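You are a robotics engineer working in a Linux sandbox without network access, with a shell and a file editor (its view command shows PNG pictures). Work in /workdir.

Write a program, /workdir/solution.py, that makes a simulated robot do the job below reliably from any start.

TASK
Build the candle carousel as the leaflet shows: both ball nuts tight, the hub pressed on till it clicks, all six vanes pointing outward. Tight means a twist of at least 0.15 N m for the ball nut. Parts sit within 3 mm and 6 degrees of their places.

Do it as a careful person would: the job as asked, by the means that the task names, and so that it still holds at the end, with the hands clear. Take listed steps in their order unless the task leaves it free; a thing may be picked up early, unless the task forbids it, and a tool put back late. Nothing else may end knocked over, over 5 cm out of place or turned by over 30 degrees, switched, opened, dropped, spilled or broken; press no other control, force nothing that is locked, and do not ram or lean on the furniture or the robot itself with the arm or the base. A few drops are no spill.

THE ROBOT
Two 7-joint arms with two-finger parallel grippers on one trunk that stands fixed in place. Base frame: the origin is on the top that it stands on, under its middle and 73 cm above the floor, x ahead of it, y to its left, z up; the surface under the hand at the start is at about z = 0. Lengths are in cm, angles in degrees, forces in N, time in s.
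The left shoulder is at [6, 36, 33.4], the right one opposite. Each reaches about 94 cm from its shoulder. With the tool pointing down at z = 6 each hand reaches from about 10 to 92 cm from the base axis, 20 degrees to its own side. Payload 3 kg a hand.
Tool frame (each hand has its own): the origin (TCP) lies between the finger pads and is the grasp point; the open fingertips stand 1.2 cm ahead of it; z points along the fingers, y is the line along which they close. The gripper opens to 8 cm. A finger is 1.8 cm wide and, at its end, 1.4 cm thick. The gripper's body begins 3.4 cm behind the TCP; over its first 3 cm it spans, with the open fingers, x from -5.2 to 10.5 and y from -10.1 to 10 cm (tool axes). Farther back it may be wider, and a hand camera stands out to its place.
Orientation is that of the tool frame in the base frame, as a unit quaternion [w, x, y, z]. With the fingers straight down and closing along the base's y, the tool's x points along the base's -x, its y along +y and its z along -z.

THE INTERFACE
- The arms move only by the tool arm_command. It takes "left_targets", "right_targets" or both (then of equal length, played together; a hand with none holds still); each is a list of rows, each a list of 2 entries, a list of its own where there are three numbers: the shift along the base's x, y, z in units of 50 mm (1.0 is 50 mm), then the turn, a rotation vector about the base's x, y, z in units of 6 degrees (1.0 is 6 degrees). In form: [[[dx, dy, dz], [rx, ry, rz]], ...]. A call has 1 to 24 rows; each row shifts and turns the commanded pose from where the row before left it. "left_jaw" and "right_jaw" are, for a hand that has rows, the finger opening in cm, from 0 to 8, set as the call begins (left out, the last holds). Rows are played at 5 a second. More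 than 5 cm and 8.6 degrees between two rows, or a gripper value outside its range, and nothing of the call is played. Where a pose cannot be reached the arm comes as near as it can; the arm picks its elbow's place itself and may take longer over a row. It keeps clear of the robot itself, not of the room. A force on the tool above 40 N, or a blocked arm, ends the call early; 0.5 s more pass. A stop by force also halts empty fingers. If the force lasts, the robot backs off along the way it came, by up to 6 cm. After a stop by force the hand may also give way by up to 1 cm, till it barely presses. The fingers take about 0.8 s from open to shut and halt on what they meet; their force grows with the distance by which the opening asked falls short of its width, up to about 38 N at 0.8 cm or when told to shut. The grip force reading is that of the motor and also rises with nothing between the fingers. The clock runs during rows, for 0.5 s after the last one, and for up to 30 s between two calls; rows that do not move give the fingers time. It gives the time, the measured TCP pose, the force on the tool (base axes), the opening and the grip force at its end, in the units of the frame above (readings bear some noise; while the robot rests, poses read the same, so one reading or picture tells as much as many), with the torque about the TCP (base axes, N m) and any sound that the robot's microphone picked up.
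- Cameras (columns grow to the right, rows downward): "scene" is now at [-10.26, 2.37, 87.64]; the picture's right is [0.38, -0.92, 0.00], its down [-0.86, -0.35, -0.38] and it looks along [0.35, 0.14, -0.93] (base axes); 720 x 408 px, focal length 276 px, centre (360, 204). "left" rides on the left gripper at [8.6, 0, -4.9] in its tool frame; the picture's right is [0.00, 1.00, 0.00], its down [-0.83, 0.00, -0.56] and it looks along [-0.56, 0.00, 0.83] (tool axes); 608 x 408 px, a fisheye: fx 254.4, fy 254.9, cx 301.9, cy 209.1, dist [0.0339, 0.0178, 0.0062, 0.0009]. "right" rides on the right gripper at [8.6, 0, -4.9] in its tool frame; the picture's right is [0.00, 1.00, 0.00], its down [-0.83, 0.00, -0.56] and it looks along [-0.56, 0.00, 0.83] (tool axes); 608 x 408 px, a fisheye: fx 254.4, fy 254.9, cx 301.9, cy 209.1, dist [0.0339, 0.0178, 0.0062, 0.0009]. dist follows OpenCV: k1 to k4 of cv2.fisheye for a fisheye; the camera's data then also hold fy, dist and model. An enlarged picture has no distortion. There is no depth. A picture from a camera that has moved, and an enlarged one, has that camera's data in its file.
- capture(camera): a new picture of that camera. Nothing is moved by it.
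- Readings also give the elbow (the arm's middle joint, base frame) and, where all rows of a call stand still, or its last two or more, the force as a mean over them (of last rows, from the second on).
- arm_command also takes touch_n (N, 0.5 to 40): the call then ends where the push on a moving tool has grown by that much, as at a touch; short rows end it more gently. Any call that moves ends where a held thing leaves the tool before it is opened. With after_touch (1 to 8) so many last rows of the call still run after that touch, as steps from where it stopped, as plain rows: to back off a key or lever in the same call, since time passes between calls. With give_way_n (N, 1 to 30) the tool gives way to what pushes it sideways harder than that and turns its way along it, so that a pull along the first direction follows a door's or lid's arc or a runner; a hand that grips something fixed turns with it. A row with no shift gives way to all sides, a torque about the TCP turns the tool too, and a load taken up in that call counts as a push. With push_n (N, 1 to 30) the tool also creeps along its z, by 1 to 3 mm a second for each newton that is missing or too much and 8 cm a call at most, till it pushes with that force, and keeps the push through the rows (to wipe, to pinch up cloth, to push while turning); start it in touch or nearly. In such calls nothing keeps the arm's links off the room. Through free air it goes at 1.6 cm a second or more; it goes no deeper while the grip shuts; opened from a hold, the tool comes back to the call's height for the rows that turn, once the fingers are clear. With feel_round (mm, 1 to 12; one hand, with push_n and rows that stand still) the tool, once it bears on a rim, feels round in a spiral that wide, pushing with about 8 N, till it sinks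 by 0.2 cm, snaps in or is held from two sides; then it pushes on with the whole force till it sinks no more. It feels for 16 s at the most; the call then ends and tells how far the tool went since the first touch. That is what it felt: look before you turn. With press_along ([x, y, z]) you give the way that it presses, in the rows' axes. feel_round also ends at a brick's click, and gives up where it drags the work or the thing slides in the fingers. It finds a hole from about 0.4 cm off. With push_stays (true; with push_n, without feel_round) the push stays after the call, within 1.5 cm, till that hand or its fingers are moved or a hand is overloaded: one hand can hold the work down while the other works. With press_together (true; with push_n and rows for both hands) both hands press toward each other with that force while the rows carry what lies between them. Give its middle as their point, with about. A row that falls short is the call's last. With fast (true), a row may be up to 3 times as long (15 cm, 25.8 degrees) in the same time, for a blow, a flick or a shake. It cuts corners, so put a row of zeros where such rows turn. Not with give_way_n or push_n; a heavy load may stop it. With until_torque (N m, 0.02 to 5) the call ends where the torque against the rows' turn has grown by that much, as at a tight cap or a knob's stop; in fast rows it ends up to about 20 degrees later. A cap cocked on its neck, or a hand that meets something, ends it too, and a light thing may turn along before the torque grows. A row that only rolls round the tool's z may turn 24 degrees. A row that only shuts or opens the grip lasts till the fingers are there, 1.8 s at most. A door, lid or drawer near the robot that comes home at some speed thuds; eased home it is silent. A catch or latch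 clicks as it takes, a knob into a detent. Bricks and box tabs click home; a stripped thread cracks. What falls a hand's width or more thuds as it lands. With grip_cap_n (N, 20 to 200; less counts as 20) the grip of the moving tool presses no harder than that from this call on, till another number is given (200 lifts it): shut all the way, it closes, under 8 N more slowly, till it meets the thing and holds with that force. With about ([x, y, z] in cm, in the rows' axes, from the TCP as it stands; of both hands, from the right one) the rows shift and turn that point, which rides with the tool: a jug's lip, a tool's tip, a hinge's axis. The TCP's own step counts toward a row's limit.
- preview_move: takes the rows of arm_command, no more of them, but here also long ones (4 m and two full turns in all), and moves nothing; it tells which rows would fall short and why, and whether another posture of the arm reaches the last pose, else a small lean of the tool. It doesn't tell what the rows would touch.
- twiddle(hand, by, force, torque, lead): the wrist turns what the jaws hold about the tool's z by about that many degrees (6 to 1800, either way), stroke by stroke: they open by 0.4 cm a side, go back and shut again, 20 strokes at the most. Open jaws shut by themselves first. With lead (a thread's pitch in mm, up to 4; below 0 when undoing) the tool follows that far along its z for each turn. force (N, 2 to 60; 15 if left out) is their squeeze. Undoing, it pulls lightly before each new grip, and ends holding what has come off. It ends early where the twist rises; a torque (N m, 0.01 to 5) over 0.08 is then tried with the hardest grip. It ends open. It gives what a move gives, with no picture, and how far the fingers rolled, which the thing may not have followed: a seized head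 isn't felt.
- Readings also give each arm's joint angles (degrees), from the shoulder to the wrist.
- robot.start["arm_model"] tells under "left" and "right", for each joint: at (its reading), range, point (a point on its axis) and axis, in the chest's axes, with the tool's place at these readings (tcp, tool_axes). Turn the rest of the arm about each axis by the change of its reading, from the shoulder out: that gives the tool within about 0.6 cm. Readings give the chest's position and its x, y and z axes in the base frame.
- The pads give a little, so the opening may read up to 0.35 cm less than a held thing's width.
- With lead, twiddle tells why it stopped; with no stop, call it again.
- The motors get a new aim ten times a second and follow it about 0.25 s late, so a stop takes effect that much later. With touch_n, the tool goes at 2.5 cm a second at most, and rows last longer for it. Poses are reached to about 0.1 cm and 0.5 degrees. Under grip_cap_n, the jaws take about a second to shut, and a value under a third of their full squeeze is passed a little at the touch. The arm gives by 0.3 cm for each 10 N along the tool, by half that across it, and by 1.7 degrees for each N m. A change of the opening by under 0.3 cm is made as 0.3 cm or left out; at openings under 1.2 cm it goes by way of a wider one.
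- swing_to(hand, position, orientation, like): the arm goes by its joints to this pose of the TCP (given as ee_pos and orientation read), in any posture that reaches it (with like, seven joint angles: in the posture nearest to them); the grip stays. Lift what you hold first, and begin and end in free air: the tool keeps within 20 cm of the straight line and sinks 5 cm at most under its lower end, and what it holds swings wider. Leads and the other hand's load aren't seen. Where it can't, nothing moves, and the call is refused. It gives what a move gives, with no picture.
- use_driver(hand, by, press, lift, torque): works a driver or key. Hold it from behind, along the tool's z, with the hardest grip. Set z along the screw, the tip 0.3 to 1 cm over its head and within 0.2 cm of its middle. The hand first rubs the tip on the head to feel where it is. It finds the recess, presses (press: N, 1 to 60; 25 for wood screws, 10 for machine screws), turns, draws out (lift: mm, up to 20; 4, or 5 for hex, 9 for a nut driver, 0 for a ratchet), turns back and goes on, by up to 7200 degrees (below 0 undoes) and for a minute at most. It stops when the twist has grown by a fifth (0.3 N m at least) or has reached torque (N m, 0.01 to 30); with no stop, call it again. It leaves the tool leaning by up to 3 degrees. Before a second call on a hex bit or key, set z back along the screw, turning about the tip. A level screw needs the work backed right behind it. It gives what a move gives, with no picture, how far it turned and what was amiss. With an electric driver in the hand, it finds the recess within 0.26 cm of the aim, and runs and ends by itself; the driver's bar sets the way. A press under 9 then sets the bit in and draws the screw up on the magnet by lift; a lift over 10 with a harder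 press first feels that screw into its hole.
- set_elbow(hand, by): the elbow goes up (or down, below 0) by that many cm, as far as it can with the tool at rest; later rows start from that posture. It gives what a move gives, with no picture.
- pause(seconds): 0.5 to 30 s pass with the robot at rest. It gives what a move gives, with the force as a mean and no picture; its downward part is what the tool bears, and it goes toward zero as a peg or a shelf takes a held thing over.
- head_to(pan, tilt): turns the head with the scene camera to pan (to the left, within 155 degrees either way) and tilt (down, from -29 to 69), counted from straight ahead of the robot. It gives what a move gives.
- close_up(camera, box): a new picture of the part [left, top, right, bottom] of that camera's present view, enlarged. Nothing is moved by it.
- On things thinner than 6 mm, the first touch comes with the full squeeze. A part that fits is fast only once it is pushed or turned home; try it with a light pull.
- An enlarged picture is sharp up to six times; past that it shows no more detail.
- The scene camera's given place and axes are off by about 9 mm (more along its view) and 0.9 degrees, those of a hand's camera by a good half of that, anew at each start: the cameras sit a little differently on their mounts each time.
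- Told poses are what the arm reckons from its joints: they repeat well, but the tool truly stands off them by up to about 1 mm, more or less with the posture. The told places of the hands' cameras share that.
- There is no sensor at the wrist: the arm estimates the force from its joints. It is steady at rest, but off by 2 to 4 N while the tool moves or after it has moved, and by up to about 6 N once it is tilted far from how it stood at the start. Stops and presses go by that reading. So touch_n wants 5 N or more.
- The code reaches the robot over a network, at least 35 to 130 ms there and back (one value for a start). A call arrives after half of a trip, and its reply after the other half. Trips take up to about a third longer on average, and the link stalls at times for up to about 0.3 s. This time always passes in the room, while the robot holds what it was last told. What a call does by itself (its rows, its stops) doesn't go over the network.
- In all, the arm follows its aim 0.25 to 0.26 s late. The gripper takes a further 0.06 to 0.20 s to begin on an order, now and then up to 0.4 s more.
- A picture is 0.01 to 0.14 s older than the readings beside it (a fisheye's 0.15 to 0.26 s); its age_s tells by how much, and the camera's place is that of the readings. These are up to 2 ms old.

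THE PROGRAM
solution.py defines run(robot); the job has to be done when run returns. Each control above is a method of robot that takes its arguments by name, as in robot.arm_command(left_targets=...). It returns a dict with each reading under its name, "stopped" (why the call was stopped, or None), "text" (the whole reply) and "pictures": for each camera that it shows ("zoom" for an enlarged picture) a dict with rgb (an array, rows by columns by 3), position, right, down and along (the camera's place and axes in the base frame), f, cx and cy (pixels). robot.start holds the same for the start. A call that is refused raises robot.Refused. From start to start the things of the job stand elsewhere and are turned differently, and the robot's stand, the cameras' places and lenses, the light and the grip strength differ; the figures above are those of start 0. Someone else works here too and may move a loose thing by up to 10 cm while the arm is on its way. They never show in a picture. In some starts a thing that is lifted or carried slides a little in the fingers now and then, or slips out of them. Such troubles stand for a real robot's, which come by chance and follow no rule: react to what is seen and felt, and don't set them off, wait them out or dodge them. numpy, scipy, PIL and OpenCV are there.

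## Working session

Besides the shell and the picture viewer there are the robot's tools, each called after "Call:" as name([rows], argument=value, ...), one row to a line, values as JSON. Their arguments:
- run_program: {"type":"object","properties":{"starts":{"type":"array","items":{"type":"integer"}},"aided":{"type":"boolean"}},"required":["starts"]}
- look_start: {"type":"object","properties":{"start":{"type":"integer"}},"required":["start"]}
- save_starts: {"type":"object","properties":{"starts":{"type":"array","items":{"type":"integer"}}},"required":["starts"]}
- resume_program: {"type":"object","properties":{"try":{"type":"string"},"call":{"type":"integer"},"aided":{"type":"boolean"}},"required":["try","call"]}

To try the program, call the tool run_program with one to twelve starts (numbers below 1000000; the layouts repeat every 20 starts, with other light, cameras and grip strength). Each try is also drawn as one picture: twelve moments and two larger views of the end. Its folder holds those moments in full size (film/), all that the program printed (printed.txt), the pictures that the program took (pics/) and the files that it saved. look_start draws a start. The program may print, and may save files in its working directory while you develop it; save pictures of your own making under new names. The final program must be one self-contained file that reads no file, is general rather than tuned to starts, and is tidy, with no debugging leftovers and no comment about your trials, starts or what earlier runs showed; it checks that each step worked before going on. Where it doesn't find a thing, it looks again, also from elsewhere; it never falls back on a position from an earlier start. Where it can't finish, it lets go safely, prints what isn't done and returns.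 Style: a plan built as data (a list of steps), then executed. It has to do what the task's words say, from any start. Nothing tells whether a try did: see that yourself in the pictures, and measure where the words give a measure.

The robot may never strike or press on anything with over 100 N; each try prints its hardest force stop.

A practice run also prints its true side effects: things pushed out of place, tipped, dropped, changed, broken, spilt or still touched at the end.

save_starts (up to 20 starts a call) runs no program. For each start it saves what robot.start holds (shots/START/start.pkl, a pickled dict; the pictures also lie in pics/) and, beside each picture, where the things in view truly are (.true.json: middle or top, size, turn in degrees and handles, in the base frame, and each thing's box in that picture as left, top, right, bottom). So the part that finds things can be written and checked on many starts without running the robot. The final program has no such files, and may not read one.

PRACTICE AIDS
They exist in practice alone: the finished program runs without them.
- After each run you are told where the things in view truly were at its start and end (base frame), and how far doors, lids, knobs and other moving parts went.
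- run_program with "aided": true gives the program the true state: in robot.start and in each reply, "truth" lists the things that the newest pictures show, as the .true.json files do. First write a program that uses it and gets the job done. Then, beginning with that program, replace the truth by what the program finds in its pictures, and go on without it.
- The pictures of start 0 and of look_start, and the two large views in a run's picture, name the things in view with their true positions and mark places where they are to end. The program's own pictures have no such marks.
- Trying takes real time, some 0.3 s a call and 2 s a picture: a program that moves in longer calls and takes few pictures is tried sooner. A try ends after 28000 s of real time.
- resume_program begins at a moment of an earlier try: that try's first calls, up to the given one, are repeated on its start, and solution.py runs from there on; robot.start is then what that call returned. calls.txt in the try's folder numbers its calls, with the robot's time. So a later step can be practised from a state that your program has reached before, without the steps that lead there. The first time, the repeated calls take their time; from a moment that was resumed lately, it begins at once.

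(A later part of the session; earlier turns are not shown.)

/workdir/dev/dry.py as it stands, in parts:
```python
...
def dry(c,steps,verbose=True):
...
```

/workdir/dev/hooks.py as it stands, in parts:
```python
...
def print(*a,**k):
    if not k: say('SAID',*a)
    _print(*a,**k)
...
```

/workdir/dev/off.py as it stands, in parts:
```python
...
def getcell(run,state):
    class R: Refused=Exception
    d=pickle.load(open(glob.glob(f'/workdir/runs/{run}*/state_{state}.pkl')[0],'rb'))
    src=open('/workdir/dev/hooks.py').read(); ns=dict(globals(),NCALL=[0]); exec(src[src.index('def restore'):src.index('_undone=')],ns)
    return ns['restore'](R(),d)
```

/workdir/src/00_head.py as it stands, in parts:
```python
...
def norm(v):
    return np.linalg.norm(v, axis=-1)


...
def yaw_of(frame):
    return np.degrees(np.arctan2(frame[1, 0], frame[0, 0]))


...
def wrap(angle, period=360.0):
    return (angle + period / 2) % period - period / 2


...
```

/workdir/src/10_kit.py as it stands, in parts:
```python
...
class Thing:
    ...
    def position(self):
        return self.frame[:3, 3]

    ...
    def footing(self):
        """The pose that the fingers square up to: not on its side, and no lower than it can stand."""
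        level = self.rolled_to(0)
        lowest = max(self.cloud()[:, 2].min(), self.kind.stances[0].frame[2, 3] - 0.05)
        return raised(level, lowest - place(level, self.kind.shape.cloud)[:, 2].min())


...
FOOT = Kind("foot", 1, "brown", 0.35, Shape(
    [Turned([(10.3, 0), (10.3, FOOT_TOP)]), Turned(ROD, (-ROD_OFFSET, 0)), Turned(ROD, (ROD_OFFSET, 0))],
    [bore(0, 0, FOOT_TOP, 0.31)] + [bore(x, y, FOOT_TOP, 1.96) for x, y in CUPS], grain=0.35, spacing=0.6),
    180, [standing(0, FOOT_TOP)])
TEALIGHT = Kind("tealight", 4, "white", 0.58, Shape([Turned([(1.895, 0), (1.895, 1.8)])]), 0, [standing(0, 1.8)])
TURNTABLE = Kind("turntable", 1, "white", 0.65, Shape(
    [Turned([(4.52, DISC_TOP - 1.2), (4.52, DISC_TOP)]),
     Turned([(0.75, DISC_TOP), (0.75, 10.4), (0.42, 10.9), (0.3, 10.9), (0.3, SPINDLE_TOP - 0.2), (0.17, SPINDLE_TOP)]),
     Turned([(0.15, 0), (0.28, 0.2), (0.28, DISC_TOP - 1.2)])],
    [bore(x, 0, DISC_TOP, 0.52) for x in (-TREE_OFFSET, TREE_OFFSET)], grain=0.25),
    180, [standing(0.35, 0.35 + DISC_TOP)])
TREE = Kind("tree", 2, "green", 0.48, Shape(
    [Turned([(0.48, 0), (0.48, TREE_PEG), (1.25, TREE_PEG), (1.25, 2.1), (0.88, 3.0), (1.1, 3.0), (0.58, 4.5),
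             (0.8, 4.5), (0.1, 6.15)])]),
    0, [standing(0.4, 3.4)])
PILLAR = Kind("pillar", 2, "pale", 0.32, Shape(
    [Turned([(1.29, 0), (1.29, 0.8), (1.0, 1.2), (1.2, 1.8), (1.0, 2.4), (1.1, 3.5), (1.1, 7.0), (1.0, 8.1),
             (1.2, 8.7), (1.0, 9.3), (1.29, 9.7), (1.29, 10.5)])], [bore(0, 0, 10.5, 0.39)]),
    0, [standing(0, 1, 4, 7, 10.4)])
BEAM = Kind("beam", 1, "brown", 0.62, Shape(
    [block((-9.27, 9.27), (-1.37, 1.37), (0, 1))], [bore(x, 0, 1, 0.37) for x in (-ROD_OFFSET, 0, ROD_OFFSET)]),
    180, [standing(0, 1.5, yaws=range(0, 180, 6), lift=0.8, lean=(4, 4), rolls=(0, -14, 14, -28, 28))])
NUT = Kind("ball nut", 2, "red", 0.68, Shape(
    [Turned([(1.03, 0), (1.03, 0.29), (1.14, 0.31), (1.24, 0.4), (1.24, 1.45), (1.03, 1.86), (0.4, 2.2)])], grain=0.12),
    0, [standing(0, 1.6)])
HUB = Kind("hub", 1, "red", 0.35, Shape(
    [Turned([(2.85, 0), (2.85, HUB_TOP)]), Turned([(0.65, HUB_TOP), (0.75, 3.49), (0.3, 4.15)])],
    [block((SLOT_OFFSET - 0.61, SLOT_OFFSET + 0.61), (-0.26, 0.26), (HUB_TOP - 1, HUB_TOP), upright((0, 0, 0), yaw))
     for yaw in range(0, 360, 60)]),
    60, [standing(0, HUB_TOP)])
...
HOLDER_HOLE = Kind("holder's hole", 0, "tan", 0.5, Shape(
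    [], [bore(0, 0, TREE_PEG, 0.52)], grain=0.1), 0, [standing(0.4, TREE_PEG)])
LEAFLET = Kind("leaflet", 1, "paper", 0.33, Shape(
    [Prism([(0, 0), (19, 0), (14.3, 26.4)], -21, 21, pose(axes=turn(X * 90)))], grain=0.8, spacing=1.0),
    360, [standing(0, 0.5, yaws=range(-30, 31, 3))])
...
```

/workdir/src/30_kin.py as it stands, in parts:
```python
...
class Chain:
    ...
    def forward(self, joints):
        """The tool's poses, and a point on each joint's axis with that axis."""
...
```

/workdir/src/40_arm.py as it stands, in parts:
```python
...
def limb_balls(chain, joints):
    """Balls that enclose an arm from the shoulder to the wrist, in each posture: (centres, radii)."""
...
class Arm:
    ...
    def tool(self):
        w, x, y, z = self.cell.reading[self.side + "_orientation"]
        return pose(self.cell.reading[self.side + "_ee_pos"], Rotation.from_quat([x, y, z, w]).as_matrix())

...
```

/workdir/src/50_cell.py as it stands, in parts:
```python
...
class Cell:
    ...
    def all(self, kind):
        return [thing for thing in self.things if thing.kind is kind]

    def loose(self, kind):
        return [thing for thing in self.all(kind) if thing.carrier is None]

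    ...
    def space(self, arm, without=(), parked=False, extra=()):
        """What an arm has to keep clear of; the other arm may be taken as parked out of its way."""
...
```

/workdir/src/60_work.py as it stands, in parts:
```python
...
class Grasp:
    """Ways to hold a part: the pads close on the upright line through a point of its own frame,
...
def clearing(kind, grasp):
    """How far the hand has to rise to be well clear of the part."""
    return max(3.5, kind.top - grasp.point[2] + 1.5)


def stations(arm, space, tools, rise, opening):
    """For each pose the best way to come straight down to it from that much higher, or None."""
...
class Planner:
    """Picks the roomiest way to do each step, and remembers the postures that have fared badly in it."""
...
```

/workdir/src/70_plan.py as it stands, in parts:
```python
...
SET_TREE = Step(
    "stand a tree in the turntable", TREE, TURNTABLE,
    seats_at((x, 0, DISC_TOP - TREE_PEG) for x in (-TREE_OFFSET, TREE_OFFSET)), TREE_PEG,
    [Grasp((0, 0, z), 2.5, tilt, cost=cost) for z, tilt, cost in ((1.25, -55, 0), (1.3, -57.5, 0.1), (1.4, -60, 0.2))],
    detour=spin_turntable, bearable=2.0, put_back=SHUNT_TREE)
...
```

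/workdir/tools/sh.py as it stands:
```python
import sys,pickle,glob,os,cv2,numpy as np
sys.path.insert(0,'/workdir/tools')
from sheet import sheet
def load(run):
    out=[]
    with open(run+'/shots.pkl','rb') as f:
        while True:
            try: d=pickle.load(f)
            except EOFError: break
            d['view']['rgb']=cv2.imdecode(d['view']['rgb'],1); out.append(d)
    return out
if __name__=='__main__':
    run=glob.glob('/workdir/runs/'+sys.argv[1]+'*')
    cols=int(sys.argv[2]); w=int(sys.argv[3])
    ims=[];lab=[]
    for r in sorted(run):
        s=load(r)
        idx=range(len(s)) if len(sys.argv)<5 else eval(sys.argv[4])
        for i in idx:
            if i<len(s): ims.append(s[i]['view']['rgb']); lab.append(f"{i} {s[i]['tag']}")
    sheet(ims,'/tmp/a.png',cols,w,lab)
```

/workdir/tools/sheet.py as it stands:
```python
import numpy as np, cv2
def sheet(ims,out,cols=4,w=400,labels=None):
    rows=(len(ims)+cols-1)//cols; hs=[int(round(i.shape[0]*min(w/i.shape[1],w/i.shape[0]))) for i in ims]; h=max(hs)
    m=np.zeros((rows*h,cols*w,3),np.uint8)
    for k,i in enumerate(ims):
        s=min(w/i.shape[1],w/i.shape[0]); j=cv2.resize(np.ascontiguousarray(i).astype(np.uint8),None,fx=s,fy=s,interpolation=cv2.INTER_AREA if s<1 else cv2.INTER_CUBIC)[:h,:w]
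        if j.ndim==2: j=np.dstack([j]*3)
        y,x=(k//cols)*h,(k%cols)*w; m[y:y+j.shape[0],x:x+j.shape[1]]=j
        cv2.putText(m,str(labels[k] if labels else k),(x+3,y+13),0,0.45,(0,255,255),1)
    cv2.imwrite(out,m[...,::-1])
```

```bash
cd /workdir && cat dev/off.py | head -40; cat > /tmp/q1.py <<'E'
exec(open('/workdir/dev/dry.py').read())
import re,glob
c=getcell('052_start112',0)
rows=[]
for f in sorted(glob.glob('/workdir/runs/05[0-2]*/log.txt')):
    L=open(f).read().split('\n')
    for k,l in enumerate(L):
        if l.startswith('WAY') and not l.startswith('WAY none'):
            br=re.findall(r'\[([^\]]*)\]',l); side='left' if ' left ' in l else 'right'
            nxt=[]
            for m in L[k+1:]:
                if m.startswith('WAY') or re.match(r'STATE \d',m): break
                nxt.append(m)
            if len(nxt)<10: continue
            bad=sum("near the robot's body" in m for m in nxt); ref=sum('REFUSED' in m for m in nxt)
            for t,b in zip(('pick','put'),br[1:3]):
                rows.append((f.split('/')[-2],l.split()[1],side,t,np.array(b.split(),float),bad,ref))
out=[]
for r in rows:
    a=c.left if r[2]=='left' else c.right
    cen,rad=limb_balls(a.chain,r[4][None]); cen=cen[0]
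    d=norm((cen-a.chain.shoulder)[:,:2])-rad
    out.append((d[9:12].min(),d[12:].min(),r,cen[11],))
out.sort(key=lambda o:min(o[0],o[1]))
for o in out[:45]: print(round(o[0],1),round(o[1],1),o[2][0][-8:],*o[2][1:4],o[2][4].astype(int),o[2][5:],o[3].round())
E
python3 /tmp/q1.py
```

```text
import sys,glob,json,pickle,time
sys.path.insert(0,'/workdir/tools')
from sh import load
from sheet import sheet
for f in sorted(glob.glob('/workdir/src/*.py')): exec(compile(open(f).read(),f,'exec'))
np.set_printoptions(precision=2,suppress=True,linewidth=170)
def views(run):
    out=[]
    for d in load(glob.glob('/workdir/runs/'+run+'*')[0]):
        v=View.__new__(View); v.load=[]; v.__dict__.update(d['view']); v.meta=d; v.cache={}; out.append(v)
    return out
def truth(n):
    f=glob.glob(f'/workdir/shots/{n%20}/**/*scene.true.json',recursive=True)[0]
    return json.load(open(f))
def draw(view,shape,frame,img=None,col=(0,255,0),k=1,others=()):
    if img is None: img=cv2.resize(view.rgb,None,fx=k,fy=k,interpolation=cv2.INTER_CUBIC)
    p,_=outline(view,shape,frame,others)
    for u,v in (view.project(place(frame,p))+0.5)*k-0.5:
        if 0<=int(round(v))<img.shape[0] and 0<=int(round(u))<img.shape[1]: img[int(round(v)),int(round(u))]=col
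    return img
def cal11(n,tags=('wide',)):
    CAL=pickle.load(open('/tmp/cal11.pkl','rb')); V=[v for v in views(f'011_start{n}') if v.meta['tag'] in tags]
    for v in V:
        v.camera=v.told@CAL[n,v.meta['side']][0]
        if v.dist is not None: v.grey=table_grey(v)
    return V
def flat_rgb(v,z,xs=(0,72),ys=(-58,64),g=0.2):
    P=np.stack(np.meshgrid(np.arange(xs[1],xs[0],-g),np.arange(ys[1],ys[0],-g),[z],indexing='ij'),-1)[:,:,0]
    return v.sample(v.rgb,v.project(P))*v.shows(P)[...,None]
def ray(v,px):
    d=(np.array(px,float)-v.centre)/v.focal; r=norm(d)
    if v.dist is not None:
        th=r
        for _ in range(20): th=r/np.polyval([*v.dist[::-1],1],th**2)
        loc=np.r_[d/r*np.sin(th),np.cos(th)]
    else: loc=unit(np.r_[d,1])
    return v.camera[:3,:3]@loc
def onz(v,px,z=0):
    d=ray(v,px); return v.eye+d*(z-v.eye[2])/d[2]
def tri(*obs):
9.3 20.6 _start72 vane left pick [-37   1  -7 168 -90  11 -45] (0, 0) [23. 53. 29.]
9.3 20.6 _start88 vane left pick [-37   1  -7 168 -90  11 -45] (0, 0) [23. 53. 29.]
9.3 20.6 start107 vane left pick [-37   1  -7 168 -90  11 -44] (0, 0) [23. 53. 29.]
9.3 20.6 start108 vane left pick [-37   1  -7 168 -90  11 -45] (0, 0) [23. 53. 29.]
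9.3 20.6 _start71 vane left pick [-38   1  -7 168 -90  11 -45] (0, 0) [23. 53. 29.]
9.3 20.7 _start66 vane left pick [-37   1  -7 168 -89  11 -45] (0, 0) [23. 53. 29.]
9.3 20.7 start112 vane left pick [-37   1  -7 168 -89  10 -47] (0, 0) [23. 53. 29.]
9.3 20.4 _start67 vane left pick [-38   1  -6 168 -91  11 -44] (0, 0) [23. 53. 29.]
9.3 20.3 start106 vane left pick [-38   1  -6 168 -92  12 -43] (0, 0) [23. 53. 29.]
9.6 27.1 _start85 ball left put [  94  -40  -59  166  -47   48 -141] (0, 0) [27. 22. 39.]
9.7 27.1 _start96 ball left put [  93  -39  -59  166  -47   48 -153] (0, 0) [27. 22. 39.]
10.0 20.6 _start67 tree left put [107   7 -36 167 -90  51  -9] (0, 0) [14. 13. 27.]
10.1 27.6 _start90 ball left put [  95  -40  -61  165  -49   49 -195] (0, 0) [28. 22. 39.]
11.3 20.6 _start71 tree left put [  63    7  -10  165 -103   52  -10] (0, 0) [21. 16. 27.]
11.6 22.2 _start98 tree left put [115  11 -51 164 -94  46 -10] (3, 3) [18. 13. 27.]
11.7 23.3 start112 tree left put [121  13 -56 164 -79  46 -13] (8, 12) [18. 13. 27.]
11.7 23.2 _start72 tree left put [122  14 -57 164 -79  45 -13] (0, 0) [18. 13. 27.]
11.9 18.8 _start81 vane left pick [  69   38  -84  164 -108  -23    8] (1, 4) [31. 45. 29.]
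14.3 12.0 _start83 tealight right pick [  33    8  -27  167 -150   -7   -9] (0, 2) [ 30. -34.  26.]
14.3 12.0 _start63 tealight right pick [  32    8  -27  167 -150   -7  -70] (0, 3) [ 30. -34.  26.]
18.0 12.1 start103 tealight right pick [  5   8  27 167 150  -7  78] (0, 0) [ 26. -23.  26.]
12.2 22.3 _start94 tree left put [  69    7  -10  163 -101   51  -11] (0, 0) [20. 13. 27.]
12.6 28.6 _start71 vane left put [ 41 -29   2 163 -20  43 -92] (0, 5) [24. 19. 44.]
12.7 29.0 start106 vane left put [ 34 -28   1 163 -21  45  97] (0, 2) [27. 21. 44.]
18.5 12.8 _start97 ball right pick [ 14   9  20 166 147  -6  81] (0, 0) [ 26. -22.  26.]
13.1 29.3 start107 vane left put [ 40 -28   1 162 -20  45  96] (0, 2) [25. 19. 44.]
19.2 13.2 _start84 tealight right pick [ -7   9  27 165 150  -8   5] (0, 1) [ 30. -27.  26.]
15.1 13.2 _start73 ball right pick [  16   10  -20  165 -148   -6   -6] (0, 0) [ 31. -38.  26.]
15.1 13.2 start113 ball right pick [  17   10  -20  165 -148   -7  -81] (0, 0) [ 31. -38.  26.]
15.2 13.3 _start80 tealight right pick [  90    9  -26  165 -149   -8  -12] (0, 0) [ 17. -13.  26.]
19.2 13.3 _start60 tealight right pick [ 62   9  27 165 149  -8  74] (0, 1) [  6. -11.  26.]
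13.3 25.6 _start67 tealight right pick [ 47   6  22 170 -26   5 -70] (0, 0) [ 14. -15.  26.]
13.4 25.7 start107 tealight right pick [ 46   6  23 170 -25   5 -71] (0, 0) [ 14. -15.  26.]
13.5 28.8 _start84 pillar left put [  43  -33    0  161    0   53 -106] (0, 0) [24. 19. 47.]
13.6 26.7 _start94 ball right pick [   0    9   21  167  -36    5 -199] (0, 0) [ 28. -27.  26.]
13.7 30.6 _start62 vane left put [  70  -28  -23  160  -15   47 -198] (0, 2) [25. 17. 45.]
13.7 30.1 _start72 vane left put [ 32 -26   1 161 -21  45  96] (0, 2) [28. 22. 44.]
13.7 29.9 start108 vane left put [ 29 -26   1 161 -21  43  88] (0, 2) [29. 23. 44.]
13.8 26.7 _start88 ball right pick [   1    9   21  167  -35    6 -198] (0, 0) [ 28. -27.  26.]
13.8 26.7 start108 ball right pick [   1    9   21  167  -35    6 -199] (0, 0) [ 28. -27.  26.]
13.8 27.9 start112 turntable left put [ 36 -26   0 167   0  40 -43] (0, 0) [26. 22. 41.]
14.2 29.7 start103 pillar left put [ 41 -32   0 159   0  53  65] (0, 0) [26. 19. 48.]
14.2 29.0 start107 vane left put [ 46 -29   0 163   0  46 -96] (0, 0) [24. 18. 44.]
14.2 29.0 start106 vane left put [ 39 -29   0 163   0  46 -94] (0, 0) [26. 20. 44.]
14.2 27.3 start111 tealight left put [ 61   2 -28 167 -30  22 -25] (0, 0) [27. 23. 29.]
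```

```bash
cd /workdir && cat > /tmp/q2.py <<'E'
exec(open('/tmp/q1.py').read().split('out=[]')[0])
def selfgap(a,j,off=7):
    cen,rad=limb_balls(a.chain,j[None]); cen=cen[0]
    _,pts,ax=a.chain.forward(j); 
    g=[(norm(cen[7:]-(pts[0,0]+ax[0,1]*s*off))-rad[7:]).min()-6 for s in (1,-1)]
    return np.round(g,1)
ok=[]
for r in rows:
    a=c.left if r[2]=='left' else c.right
    ok.append((selfgap(a,r[4]).min(),selfgap(a,r[4]),r[0][-8:],r[1],r[2],r[3],r[4].astype(int),r[5:]))
ok.sort(key=lambda o:o[0])
for o in ok[:22]: print(*o[1:])
print('reached / refused')
R=[]
for f in sorted(glob.glob('/workdir/runs/05[1-2]*/log.txt')):
    side=None
    for l in open(f):
        m=re.search(r'swing ([lr]) ',l)
        if m: side=m.group(1)
        if 'REFUSED swing' in l:
            b=re.findall(r'\[([^\]]*)\]',l); a=c.left if side=='l' else c.right
            j0=np.array(b[-1].split(','),float); j1=np.array(b[0].split(),float)
            R.append((selfgap(a,j1).min(),f.split('/')[-2][-3:],side,'from',selfgap(a,j0),j0.astype(int),'to',selfgap(a,j1),j1.astype(int)))
R.sort(key=lambda o:o[0])
for o in R[:24]: print(*o[1:])
print(c.left.chain.points[:3],c.left.chain.axes[:3])
E
python3 /tmp/q2.py
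```

```text
[-0.9 12.9] _start81 vane left pick [  69   38  -84  164 -108  -23    8] (1, 4)
[ 0.8 11.5] _start98 tree left put [115  11 -51 164 -94  46 -10] (3, 3)
[ 0.9 11.6] _start72 tree left put [122  14 -57 164 -79  45 -13] (0, 0)
[ 1.  11.6] start112 tree left put [121  13 -56 164 -79  46 -13] (8, 12)
[1.1 8.8] _start67 tree left put [107   7 -36 167 -90  51  -9] (0, 0)
[ 2.9 12.3] _start85 ball left put [  94  -40  -59  166  -47   48 -141] (0, 0)
[ 2.9 12.8] _start90 ball left put [  95  -40  -61  165  -49   49 -195] (0, 0)
[ 2.9 12.3] _start96 ball left put [  93  -39  -59  166  -47   48 -153] (0, 0)
[ 3.7 12.4] _start67 tealight right pick [ 47   6  22 170 -26   5 -70] (0, 0)
[ 3.7 12.6] start107 tealight right pick [ 46   6  23 170 -25   5 -71] (0, 0)
[4.1 5.7] _start71 vane left pick [-38   1  -7 168 -90  11 -45] (0, 0)
[4.1 5.7] _start72 vane left pick [-37   1  -7 168 -90  11 -45] (0, 0)
[4.1 5.7] _start88 vane left pick [-37   1  -7 168 -90  11 -45] (0, 0)
[4.1 5.7] start106 vane left pick [-38   1  -6 168 -92  12 -43] (0, 0)
[4.1 5.7] start107 vane left pick [-37   1  -7 168 -90  11 -44] (0, 0)
[4.1 5.7] start108 vane left pick [-37   1  -7 168 -90  11 -45] (0, 0)
[4.2 5.6] _start66 vane left pick [-37   1  -7 168 -89  11 -45] (0, 0)
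[4.2 5.6] _start67 vane left pick [-38   1  -6 168 -91  11 -44] (0, 0)
[4.2 5.6] start112 vane left pick [-37   1  -7 168 -89  10 -47] (0, 0)
[9.1 4.3] _start63 tealight right pick [  32    8  -27  167 -150   -7  -70] (0, 3)
[9.1 4.3] _start83 tealight right pick [  33    8  -27  167 -150   -7   -9] (0, 2)
[ 4.3 16.3] start106 vane left pick [ 34  17 -50 160 151  -6 106] (0, 3)
reached / refused
112 l from [ 2.5 10.6] [111 -24 -40 163 -81  74 -31] to [-4.8  8.3] [ 132    5  -68  172 -101   49   -6]
112 l from [ 2.7 10.6] [111 -24 -40 163 -81  75 -32] to [-4.8  8.3] [ 132    5  -68  172 -101   50   -6]
t98 l from [-0.4  8.2] [108 -19 -41 168 -89  66 -24] to [-2.2  8.4] [118   6 -51 170 -94  50  -7]
t98 l from [-0.4  7.9] [106  -6 -39 169 -91  57 -15] to [-2.2  8.4] [118   6 -51 170 -94  50  -7]
112 l from [-0.3  8.6] [115 -18 -48 168 -79  70 -21] to [-1.7  9.1] [124   7 -58 169 -81  50  -9]
112 l from [-0.4  8.4] [114  -5 -47 169 -79  59 -15] to [-1.7  9.1] [124   7 -58 169 -81  50  -9]
112 l from [-0.4  8.5] [115 -18 -48 168 -79  71 -21] to [-1.6  9. ] [124   6 -57 169 -81  51  -9]
112 l from [-0.3  8.4] [113  -5 -46 169 -79  60 -15] to [-1.6  9. ] [124   6 -57 169 -81  51  -9]
112 l from [-0.1  8.8] [115 -17 -47 168 -78  70 -21] to [-1.5  9. ] [124   7 -57 169 -80  50  -9]
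112 l from [-0.6  8.6] [116  -5 -49 168 -79  60 -15] to [-1.5  9. ] [124   7 -57 169 -80  50  -9]
112 l from [ 2.5 10.6] [111 -24 -40 163 -81  74 -31] to [-1.4  9.5] [122 -10 -54 168 -91  62 -19]
112 l from [ 2.7 10.6] [111 -24 -40 163 -81  75 -32] to [-1.4  9.5] [122 -10 -54 168 -91  63 -19]
t98 l from [-0.4  8.2] [108 -19 -41 168 -89  66 -24] to [-1.1  8.5] [113  -7 -46 169 -92  58 -16]
112 l from [-0.3  8.6] [115 -18 -48 168 -79  70 -21] to [-1.1  8.8] [120  -6 -53 169 -80  61 -15]
112 l from [-0.4  8.5] [115 -18 -48 168 -79  71 -21] to [-1.1  8.8] [120  -6 -53 169 -80  61 -15]
t81 l from [15.2 21.4] [ 53   5 -37 142 -54  29   4] to [-0.9 12.9] [  69   38  -84  164 -108  -23    8]
t81 l from [ 5.9 17.3] [ 59  20 -59 153 -83   4   7] to [-0.9 12.9] [  69   38  -84  164 -108  -23    8]
t81 l from [ 1.5 14.6] [ 64  28 -72 159 -92  -8   3] to [-0.9 12.9] [  69   38  -84  164 -108  -23    8]
t81 l from [-0.  13.6] [ 67  33 -78 162 -99 -15   5] to [-0.9 12.9] [  69   38  -84  164 -108  -23    8]
t88 l from [ 4.7 16.6] [ 30  16 -47 159 148  -5 105] to [ 7.  16.9] [ 17 -19 -34 161 137 -27 109]
106 l from [ 4.5 16.4] [ 32  16 -48 159 150  -5 105] to [ 7.  17.1] [ 18 -20 -35 161 136 -27 111]
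107 l from [ 4.8 16.6] [ 29  15 -47 159 149  -6 104] to [ 7.4 17.3] [ 17 -19 -34 160 138 -27 108]
108 l from [ 4.9 16.6] [ 28  14 -47 159 150  -6 102] to [ 7.4 17.3] [ 17 -20 -34 160 138 -27 107]
112 l from [ 4.7 16.5] [ 30  15 -47 160 148  -6 106] to [ 7.4 17.3] [ 17 -20 -34 160 138 -27 107]
[[ 6.   36.   33.41]
 [ 6.   36.   33.41]
 [-6.64 34.37 62.33]] [[ 0.    0.   -1.  ]
 [-0.13  0.99  0.  ]
 [ 0.4   0.05 -0.92]]
```

```bash
cd /workdir && ls runs/052_start111/state*; cat > /tmp/q3.py <<'E'
exec(open('/workdir/dev/dry.py').read())
for run,k in (('052_start111',5),('052_start111',6),('050_start71',5),('050_start71',6)):
    c=getcell(run,k); p=Planner(c)
    print(run,k,'tt yaw',yaw_of(c.all(TURNTABLE)[0].frame).round(),[(t.kind.name,t.position.round(1).tolist()) for t in c.things if t.kind in (PILLAR,NUT,HUB,HOLDER_HOLE)])
    for t in c.loose(TREE):
        for a in c.arms:
            for g in SET_TREE.grasps[:2]+[Grasp((0,0,1.25),2.5,-30),Grasp((0,0,1.25),2.5,-15)]:
                sp=c.space(a,[t],parked=True); tools=[t.footing()@g.tool(y) for y in g.yaws]
                st=stations(a,sp,tools,clearing(TREE,g),g.opening)
                print(' ',t.position.round(1),a.side,g.tilt,[(wrap(y+yaw_of(t.frame)).round().item(),round(float(s.cost),1)) for y,s in zip(g.yaws,st) if s][:9])
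E
python3 /tmp/q3.py | cut -c1-220; grep -n "WAY tree" runs/050_start71/log.txt | cut -c1-200
```

```text
runs/052_start111/state_0.pkl
runs/052_start111/state_1.pkl
runs/052_start111/state_2.pkl
runs/052_start111/state_3.pkl
runs/052_start111/state_4.pkl
runs/052_start111/state_5.pkl
runs/052_start111/state_6.pkl
052_start111 5 tt yaw 3.0 [('hub', [46.6, -14.2, 0.0]), ('pillar', [21.6, 7.0, 0.0]), ('pillar', [31.7, -9.7, -0.0]), ('ball nut', [34.4, -24.0, 0.0]), ('ball nut', [31.2, -14.1, 0.1])]
  [ 39.  -12.5   0.4] left -55 []
  [ 39.  -12.5   0.4] left -57.5 []
  [ 39.  -12.5   0.4] left -30 [(15.0, 0.6), (30.0, 0.5), (45.0, 1.7)]
  [ 39.  -12.5   0.4] left -15 [(30.0, 0.3), (45.0, 1.6), (-60.0, 1.2)]
  [ 39.  -12.5   0.4] right -55 []
  [ 39.  -12.5   0.4] right -57.5 []
  [ 39.  -12.5   0.4] right -30 [(15.0, 0.4), (30.0, 0.2), (45.0, 1.4)]
  [ 39.  -12.5   0.4] right -15 [(30.0, 0.2), (45.0, 1.5), (-60.0, 1.5)]
  [ 39.1 -18.2   0.4] left -55 []
  [ 39.1 -18.2   0.4] left -57.5 []
  [ 39.1 -18.2   0.4] left -30 [(-120.0, 0.2), (-105.0, 0.1), (-90.0, 0.1), (-75.0, 0.0), (-60.0, 0.0), (-45.0, 0.7), (-30.0, 1.1), (-15.0, 0.4)]
  [ 39.1 -18.2   0.4] left -15 [(120.0, 1.2), (-120.0, 0.5), (-105.0, 0.1), (-90.0, 0.0), (-75.0, 0.0), (-60.0, 0.0), (-45.0, 0.2), (-30.0, 0.2)]
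  [ 39.1 -18.2   0.4] right -55 [(-90.0, 1.1), (-75.0, 1.6), (-60.0, 0.9), (-45.0, 2.2)]
  [ 39.1 -18.2   0.4] right -57.5 [(-90.0, 1.5), (-75.0, 1.8), (-60.0, 1.3), (-45.0, 2.2)]
  [ 39.1 -18.2   0.4] right -30 [(-120.0, 1.1), (-105.0, 1.0), (-90.0, 0.4), (-75.0, 0.6), (-60.0, 0.5), (-45.0, 1.0), (-30.0, 1.3), (-15.0, 0.5)]
  [ 39.1 -18.2   0.4] right -15 [(120.0, 1.6), (-120.0, 0.8), (-105.0, 0.2), (-90.0, 0.2), (-75.0, 0.5), (-60.0, 0.4), (-45.0, 0.5), (-30.0, 0.3)]
052_start111 6 tt yaw 150.0 [('hub', [46.6, -14.2, 0.0]), ('pillar', [21.6, 7.0, 0.0]), ('pillar', [31.7, -9.7, -0.0]), ('ball nut', [34.4, -24.0, 0.0]), ('ball nut', [31.2, -14.1, 0.1]), ("holder's hole", [38.9, -18.4, 
  [ 39.  -12.5   0.4] left -55 []
  [ 39.  -12.5   0.4] left -57.5 []
  [ 39.  -12.5   0.4] left -30 [(15.0, 0.6), (30.0, 0.3), (45.0, 1.7), (-90.0, 0.3), (-75.0, 1.5), (-60.0, 0.3), (-45.0, 0.1)]
  [ 39.  -12.5   0.4] left -15 [(15.0, 0.1), (30.0, 0.1), (45.0, 1.6), (-75.0, 0.2), (-60.0, 0.0)]
  [ 39.  -12.5   0.4] right -55 []
  [ 39.  -12.5   0.4] right -57.5 []
  [ 39.  -12.5   0.4] right -30 [(15.0, 0.4), (30.0, 0.0), (45.0, 1.4), (-90.0, 1.0), (-75.0, 2.1), (-60.0, 0.8), (-45.0, 0.5)]
  [ 39.  -12.5   0.4] right -15 [(15.0, 0.1), (30.0, 0.0), (45.0, 1.5), (-75.0, 0.6), (-60.0, 0.4)]
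050_start71 5 tt yaw 2.0 [('hub', [46.5, -14.2, -0.1]), ('pillar', [21.6, 6.9, -0.1]), ('pillar', [31.5, -9.7, -0.0]), ('ball nut', [34.0, -24.1, 0.0]), ('ball nut', [31.0, -14.0, -0.0])]
  [ 39.1 -18.3   0.3] left -55 []
  [ 39.1 -18.3   0.3] left -57.5 []
  [ 39.1 -18.3   0.3] left -30 [(-120.0, 0.2), (-105.0, 0.1), (-90.0, 0.1), (-75.0, 0.0), (-60.0, 0.0), (-45.0, 0.6), (-30.0, 1.1), (-15.0, 0.4)]
  [ 39.1 -18.3   0.3] left -15 [(120.0, 1.2), (-120.0, 0.4), (-105.0, 0.1), (-90.0, 0.0), (-75.0, 0.0), (-60.0, 0.0), (-45.0, 0.1), (-30.0, 0.1)]
  [ 39.1 -18.3   0.3] right -55 [(-90.0, 1.2), (-75.0, 1.6), (-60.0, 1.0), (-45.0, 2.0)]
  [ 39.1 -18.3   0.3] right -57.5 [(-90.0, 1.6), (-75.0, 1.9), (-60.0, 1.4), (-45.0, 2.1)]
  [ 39.1 -18.3   0.3] right -30 [(-120.0, 1.1), (-105.0, 1.0), (-90.0, 0.4), (-75.0, 0.6), (-60.0, 0.5), (-45.0, 1.0), (-30.0, 1.3), (-15.0, 0.5)]
  [ 39.1 -18.3   0.3] right -15 [(120.0, 1.6), (-120.0, 0.7), (-105.0, 0.2), (-90.0, 0.2), (-75.0, 0.5), (-60.0, 0.4), (-45.0, 0.4), (-30.0, 0.3)]
  [ 39.  -12.6   0.4] left -55 []
  [ 39.  -12.6   0.4] left -57.5 []
  [ 39.  -12.6   0.4] left -30 [(15.0, 0.6), (30.0, 0.5), (45.0, 1.6)]
  [ 39.  -12.6   0.4] left -15 [(30.0, 0.3), (45.0, 1.4), (-60.0, 1.1)]
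  [ 39.  -12.6   0.4] right -55 []
  [ 39.  -12.6   0.4] right -57.5 []
  [ 39.  -12.6   0.4] right -30 [(15.0, 0.4), (30.0, 0.2), (45.0, 1.3)]
  [ 39.  -12.6   0.4] right -15 [(30.0, 0.1), (45.0, 1.2), (-60.0, 1.4)]
050_start71 6 tt yaw 152.0 [('hub', [46.5, -14.2, -0.1]), ('pillar', [21.6, 6.9, -0.1]), ('pillar', [31.5, -9.7, -0.0]), ('ball nut', [34.0, -24.1, 0.0]), ('ball nut', [31.0, -14.0, -0.0])]
  [ 39.  -12.6   0.4] left -55 [(-105.0, 1.0), (-90.0, 0.7)]
  [ 39.  -12.6   0.4] left -57.5 [(-105.0, 1.3), (-90.0, 1.1)]
  [ 39.  -12.6   0.4] left -30 [(15.0, 0.6), (30.0, 0.3), (45.0, 1.6), (-90.0, 0.2), (-75.0, 1.4), (-60.0, 0.3), (-45.0, 0.0), (-30.0, 2.0)]
  [ 39.  -12.6   0.4] left -15 [(15.0, 0.1), (30.0, 0.1), (45.0, 1.4), (-75.0, 0.2), (-60.0, 0.0), (-45.0, 1.8)]
  [ 39.  -12.6   0.4] right -55 [(-105.0, 1.8), (-90.0, 1.4)]
  [ 39.  -12.6   0.4] right -57.5 [(-105.0, 2.1), (-90.0, 1.8)]
  [ 39.  -12.6   0.4] right -30 [(15.0, 0.4), (30.0, 0.0), (45.0, 1.3), (-90.0, 1.0), (-75.0, 2.0), (-60.0, 0.8), (-45.0, 0.4), (-30.0, 2.2)]
  [ 39.  -12.6   0.4] right -15 [(15.0, 0.1), (30.0, 0.0), (45.0, 1.2), (-75.0, 0.6), (-60.0, 0.4), (-45.0, 2.1)]
253:WAY tree [ 39.06 -18.29   0.31] right tilt -55 yaws -60 167 cost 3.75 1.0 2.34 [  3.  16.   6. 145.  57.  63.  21.] [ 82.  37.  -8. 112. -67.  56. -39.] cpu 23.0
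259:WAY tree [ 39.06 -18.29   0.31] right tilt -55 yaws -60 167 cost 3.82 1.0 2.4 [  3.  16.   6. 145.  57.  63.  21.] [ 82.  37.  -8. 112. -68.  57. -39.] cpu 22.54
278:WAY tree [ 39.06 -18.29   0.31] right tilt -55 yaws -60 168 cost 3.49 1.0 2.07 [  3.  16.   6. 145.  57.  63.  21.] [ 82.  36.  -8. 113. -69.  55. -38.] cpu 21.52
290:WAY tree [ 39.06 -18.29   0.31] right tilt -55 yaws -60 -162 cost 4.31 1.0 2.77 [  3.  16.   6. 145.  57.  63.  21.] [  80.   31.  -11.  122. -103.   37.  -33.] cpu 22.49
310:WAY tree [ 39.06 -18.29   0.31] right tilt -55 yaws -60 -163 cost 4.3 1.0 2.76 [  3.  16.   6. 145.  57.  63.  21.] [  80.   31.  -11.  122. -103.   38.  -32.] cpu 22.17
316:WAY tree [ 39.06 -18.29   0.31] right tilt -55 yaws -60 -163 cost 4.3 1.0 2.76 [  3.  16.   6. 145.  57.  63.  21.] [  80.   31.  -11.  122. -103.   38.  -32.] cpu 22.48
322:WAY tree [ 39.06 -18.29   0.31] right tilt -55 yaws -60 -163 cost 4.32 1.0 2.78 [  3.  16.   6. 145.  57.  63.  21.] [  80.   31.  -11.  122. -103.   38.  -32.] cpu 22.36
373:WAY tree [ 39.03 -12.63   0.35] left tilt -55 yaws -90 -163 cost 4.23 0.66 2.83 [ 66.  59.  -4.  64. -20. 107. -24.] [  63.    7.  -10.  165. -103.   52.  -10.] cpu 21.94
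393:WAY tree [ 39.03 -12.63   0.35] left tilt -55 yaws -90 -163 cost 3.8 0.66 2.81 [ 66.  59.  -4.  64. -20. 107. -24.] [  63.    6.  -10.  164. -103.   51.  -11.] cpu 21.25
399:WAY tree [ 39.03 -12.63   0.35] left tilt -55 yaws -90 -163 cost 3.8 0.66 2.81 [ 66.  59.  -4.  64. -20. 107. -24.] [  63.    6.  -10.  164. -103.   51.  -11.] cpu 20.88
```

```bash
cd /workdir && sed -n '40,80p' dev/off.py | grep -A14 "def getcell"; cat > /tmp/q4.py <<'E'
exec(open('/workdir/dev/dry.py').read())
RUNS={int(d.split('start')[1])%20:d.split('/')[-1] for d in sorted(glob.glob('/workdir/runs/05[12]*'))}
out={}
for n in range(20):
    c=getcell(RUNS[n],0); dy=round(c.all(TURNTABLE)[0].position[1]+3)
    f=lambda k:' '.join('%d,%d'%(round(t.position[0]),round(t.position[1]-dy)) for t in sorted(c.all(k),key=lambda t:-t.position[1]))
    print(n,dy,'F',f(FOOT),round(yaw_of(c.all(FOOT)[0].frame)),'|T',f(TEALIGHT),'|P',f(PILLAR),'|N',f(NUT),'|H',f(HUB),'|B',f(BEAM),round(yaw_of(c.all(BEAM)[0].frame)),'|L',f(LEAFLET),len(c.stands))
E
python3 /tmp/q4.py
```

```text
def getcell(run,state):
    class R: Refused=Exception
    d=pickle.load(open(glob.glob(f'/workdir/runs/{run}*/state_{state}.pkl')[0],'rb'))
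    src=open('/workdir/dev/hooks.py').read(); ns=dict(globals(),NCALL=[0]); exec(src[src.index('def restore'):src.index('_undone=')],ns)
    return ns['restore'](R(),d)
0 0 F 34,14 87 |T 17,1 11,-2 26,-2 10,-18 |P 34,0 35,-6 |N 27,-10 21,-21 |H 51,-17 |B 42,44 97 |L 53,24 805
1 -10 F 34,18 -90 |T 33,3 23,-1 13,-5 23,-8 |P 20,6 33,-4 |N 32,-15 27,-17 |H 50,-16 |B 43,46 110 |L 52,13 732
2 -10 F 28,17 -87 |T 24,1 25,-7 11,-9 18,-13 |P 45,5 32,-3 |N 26,-15 42,-24 |H 47,-14 |B 47,33 103 |L 52,16 746
3 -10 F 32,16 84 |T 22,0 15,-4 18,-12 22,-20 |P 34,-1 29,-6 |N 29,-13 33,-20 |H 49,-17 |B 42,40 98 |L 52,13 795
4 -10 F 29,15 76 |T 10,2 23,-1 12,-8 24,-24 |P 32,-1 29,-9 |N 26,-15 44,-23 |H 52,-14 |B 43,41 74 |L 54,21 795
5 -10 F 30,16 -84 |T 13,3 26,0 23,-10 16,-11 |P 31,-3 30,-9 |N 24,-16 32,-21 |H 50,-18 |B 46,35 89 |L 53,11 707
6 0 F 34,17 75 |T 15,10 17,-5 17,-16 18,-23 |P 31,-2 29,-10 |N 44,-17 24,-23 |H 57,-11 |B 42,42 93 |L 52,20 813
7 0 F 30,14 88 |T 11,8 20,-5 13,-6 16,-24 |P 32,0 29,-7 |N 18,-15 24,-16 |H 47,-15 |B 44,44 87 |L 52,22 797
8 0 F 34,18 -86 |T 18,2 13,-4 20,-8 14,-16 |P 30,0 30,-9 |N 25,-16 33,-20 |H 56,-13 |B 43,40 83 |L 53,23 807
9 -10 F 33,16 73 |T 16,1 26,-6 14,-13 26,-19 |P 32,-2 32,-7 |N 27,-13 21,-13 |H 56,-6 |B 44,47 101 |L 52,23 740
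10 -10 F 31,16 -78 |T 19,-2 26,-8 19,-9 33,-26 |P 31,0 32,-9 |N 24,-15 32,-20 |H 57,-8 |B 44,40 109 |L 53,19 782
11 0 F 36,16 -88 |T 14,4 17,-7 26,-13 11,-17 |P 22,7 32,-10 |N 31,-14 34,-24 |H 47,-14 |B 42,48 103 |L 52,14 815
12 0 F 33,17 -79 |T 15,1 21,-4 12,-6 12,-22 |P 29,-1 35,-6 |N 24,-11 34,-13 |H 50,-18 |B 46,42 95 |L 51,16 722
13 -10 F 37,18 87 |T 24,-1 34,-7 18,-14 37,-26 |P 19,4 29,-1 |N 25,-7 24,-23 |H 58,-10 |B 43,49 81 |L 53,21 790
14 0 F 35,14 87 |T 12,6 20,0 22,-10 19,-23 |P 30,-2 28,-8 |N 24,-17 33,-20 |H 49,-17 |B 42,44 87 |L 52,16 811
15 -10 F 31,15 79 |T 16,1 26,-8 19,-15 31,-27 |P 35,-1 29,-2 |N 34,-9 32,-16 |H 53,-14 |B 43,44 88 |L 51,17 792
16 -10 F 29,16 85 |T 18,-1 25,-8 17,-16 25,-16 |P 31,0 31,-8 |N 32,-14 27,-24 |H 48,-15 |B 44,35 78 |L 52,16 731
17 -10 F 36,16 -87 |T 23,0 17,-1 16,-9 35,-27 |P 29,0 30,-10 |N 20,-15 23,-20 |H 54,-15 |B 45,47 72 |L 51,15 779
18 0 F 33,14 -91 |T 18,3 21,-6 25,-14 16,-21 |P 30,-2 29,-6 |N 31,-12 33,-16 |H 57,-14 |B 42,45 105 |L 53,19 802
19 -10 F 37,15 81 |T 20,2 25,-6 16,-12 26,-14 |P 20,7 32,-3 |N 34,-8 29,-22 |H 47,-14 |B 49,46 79 |L 52,14 701
```

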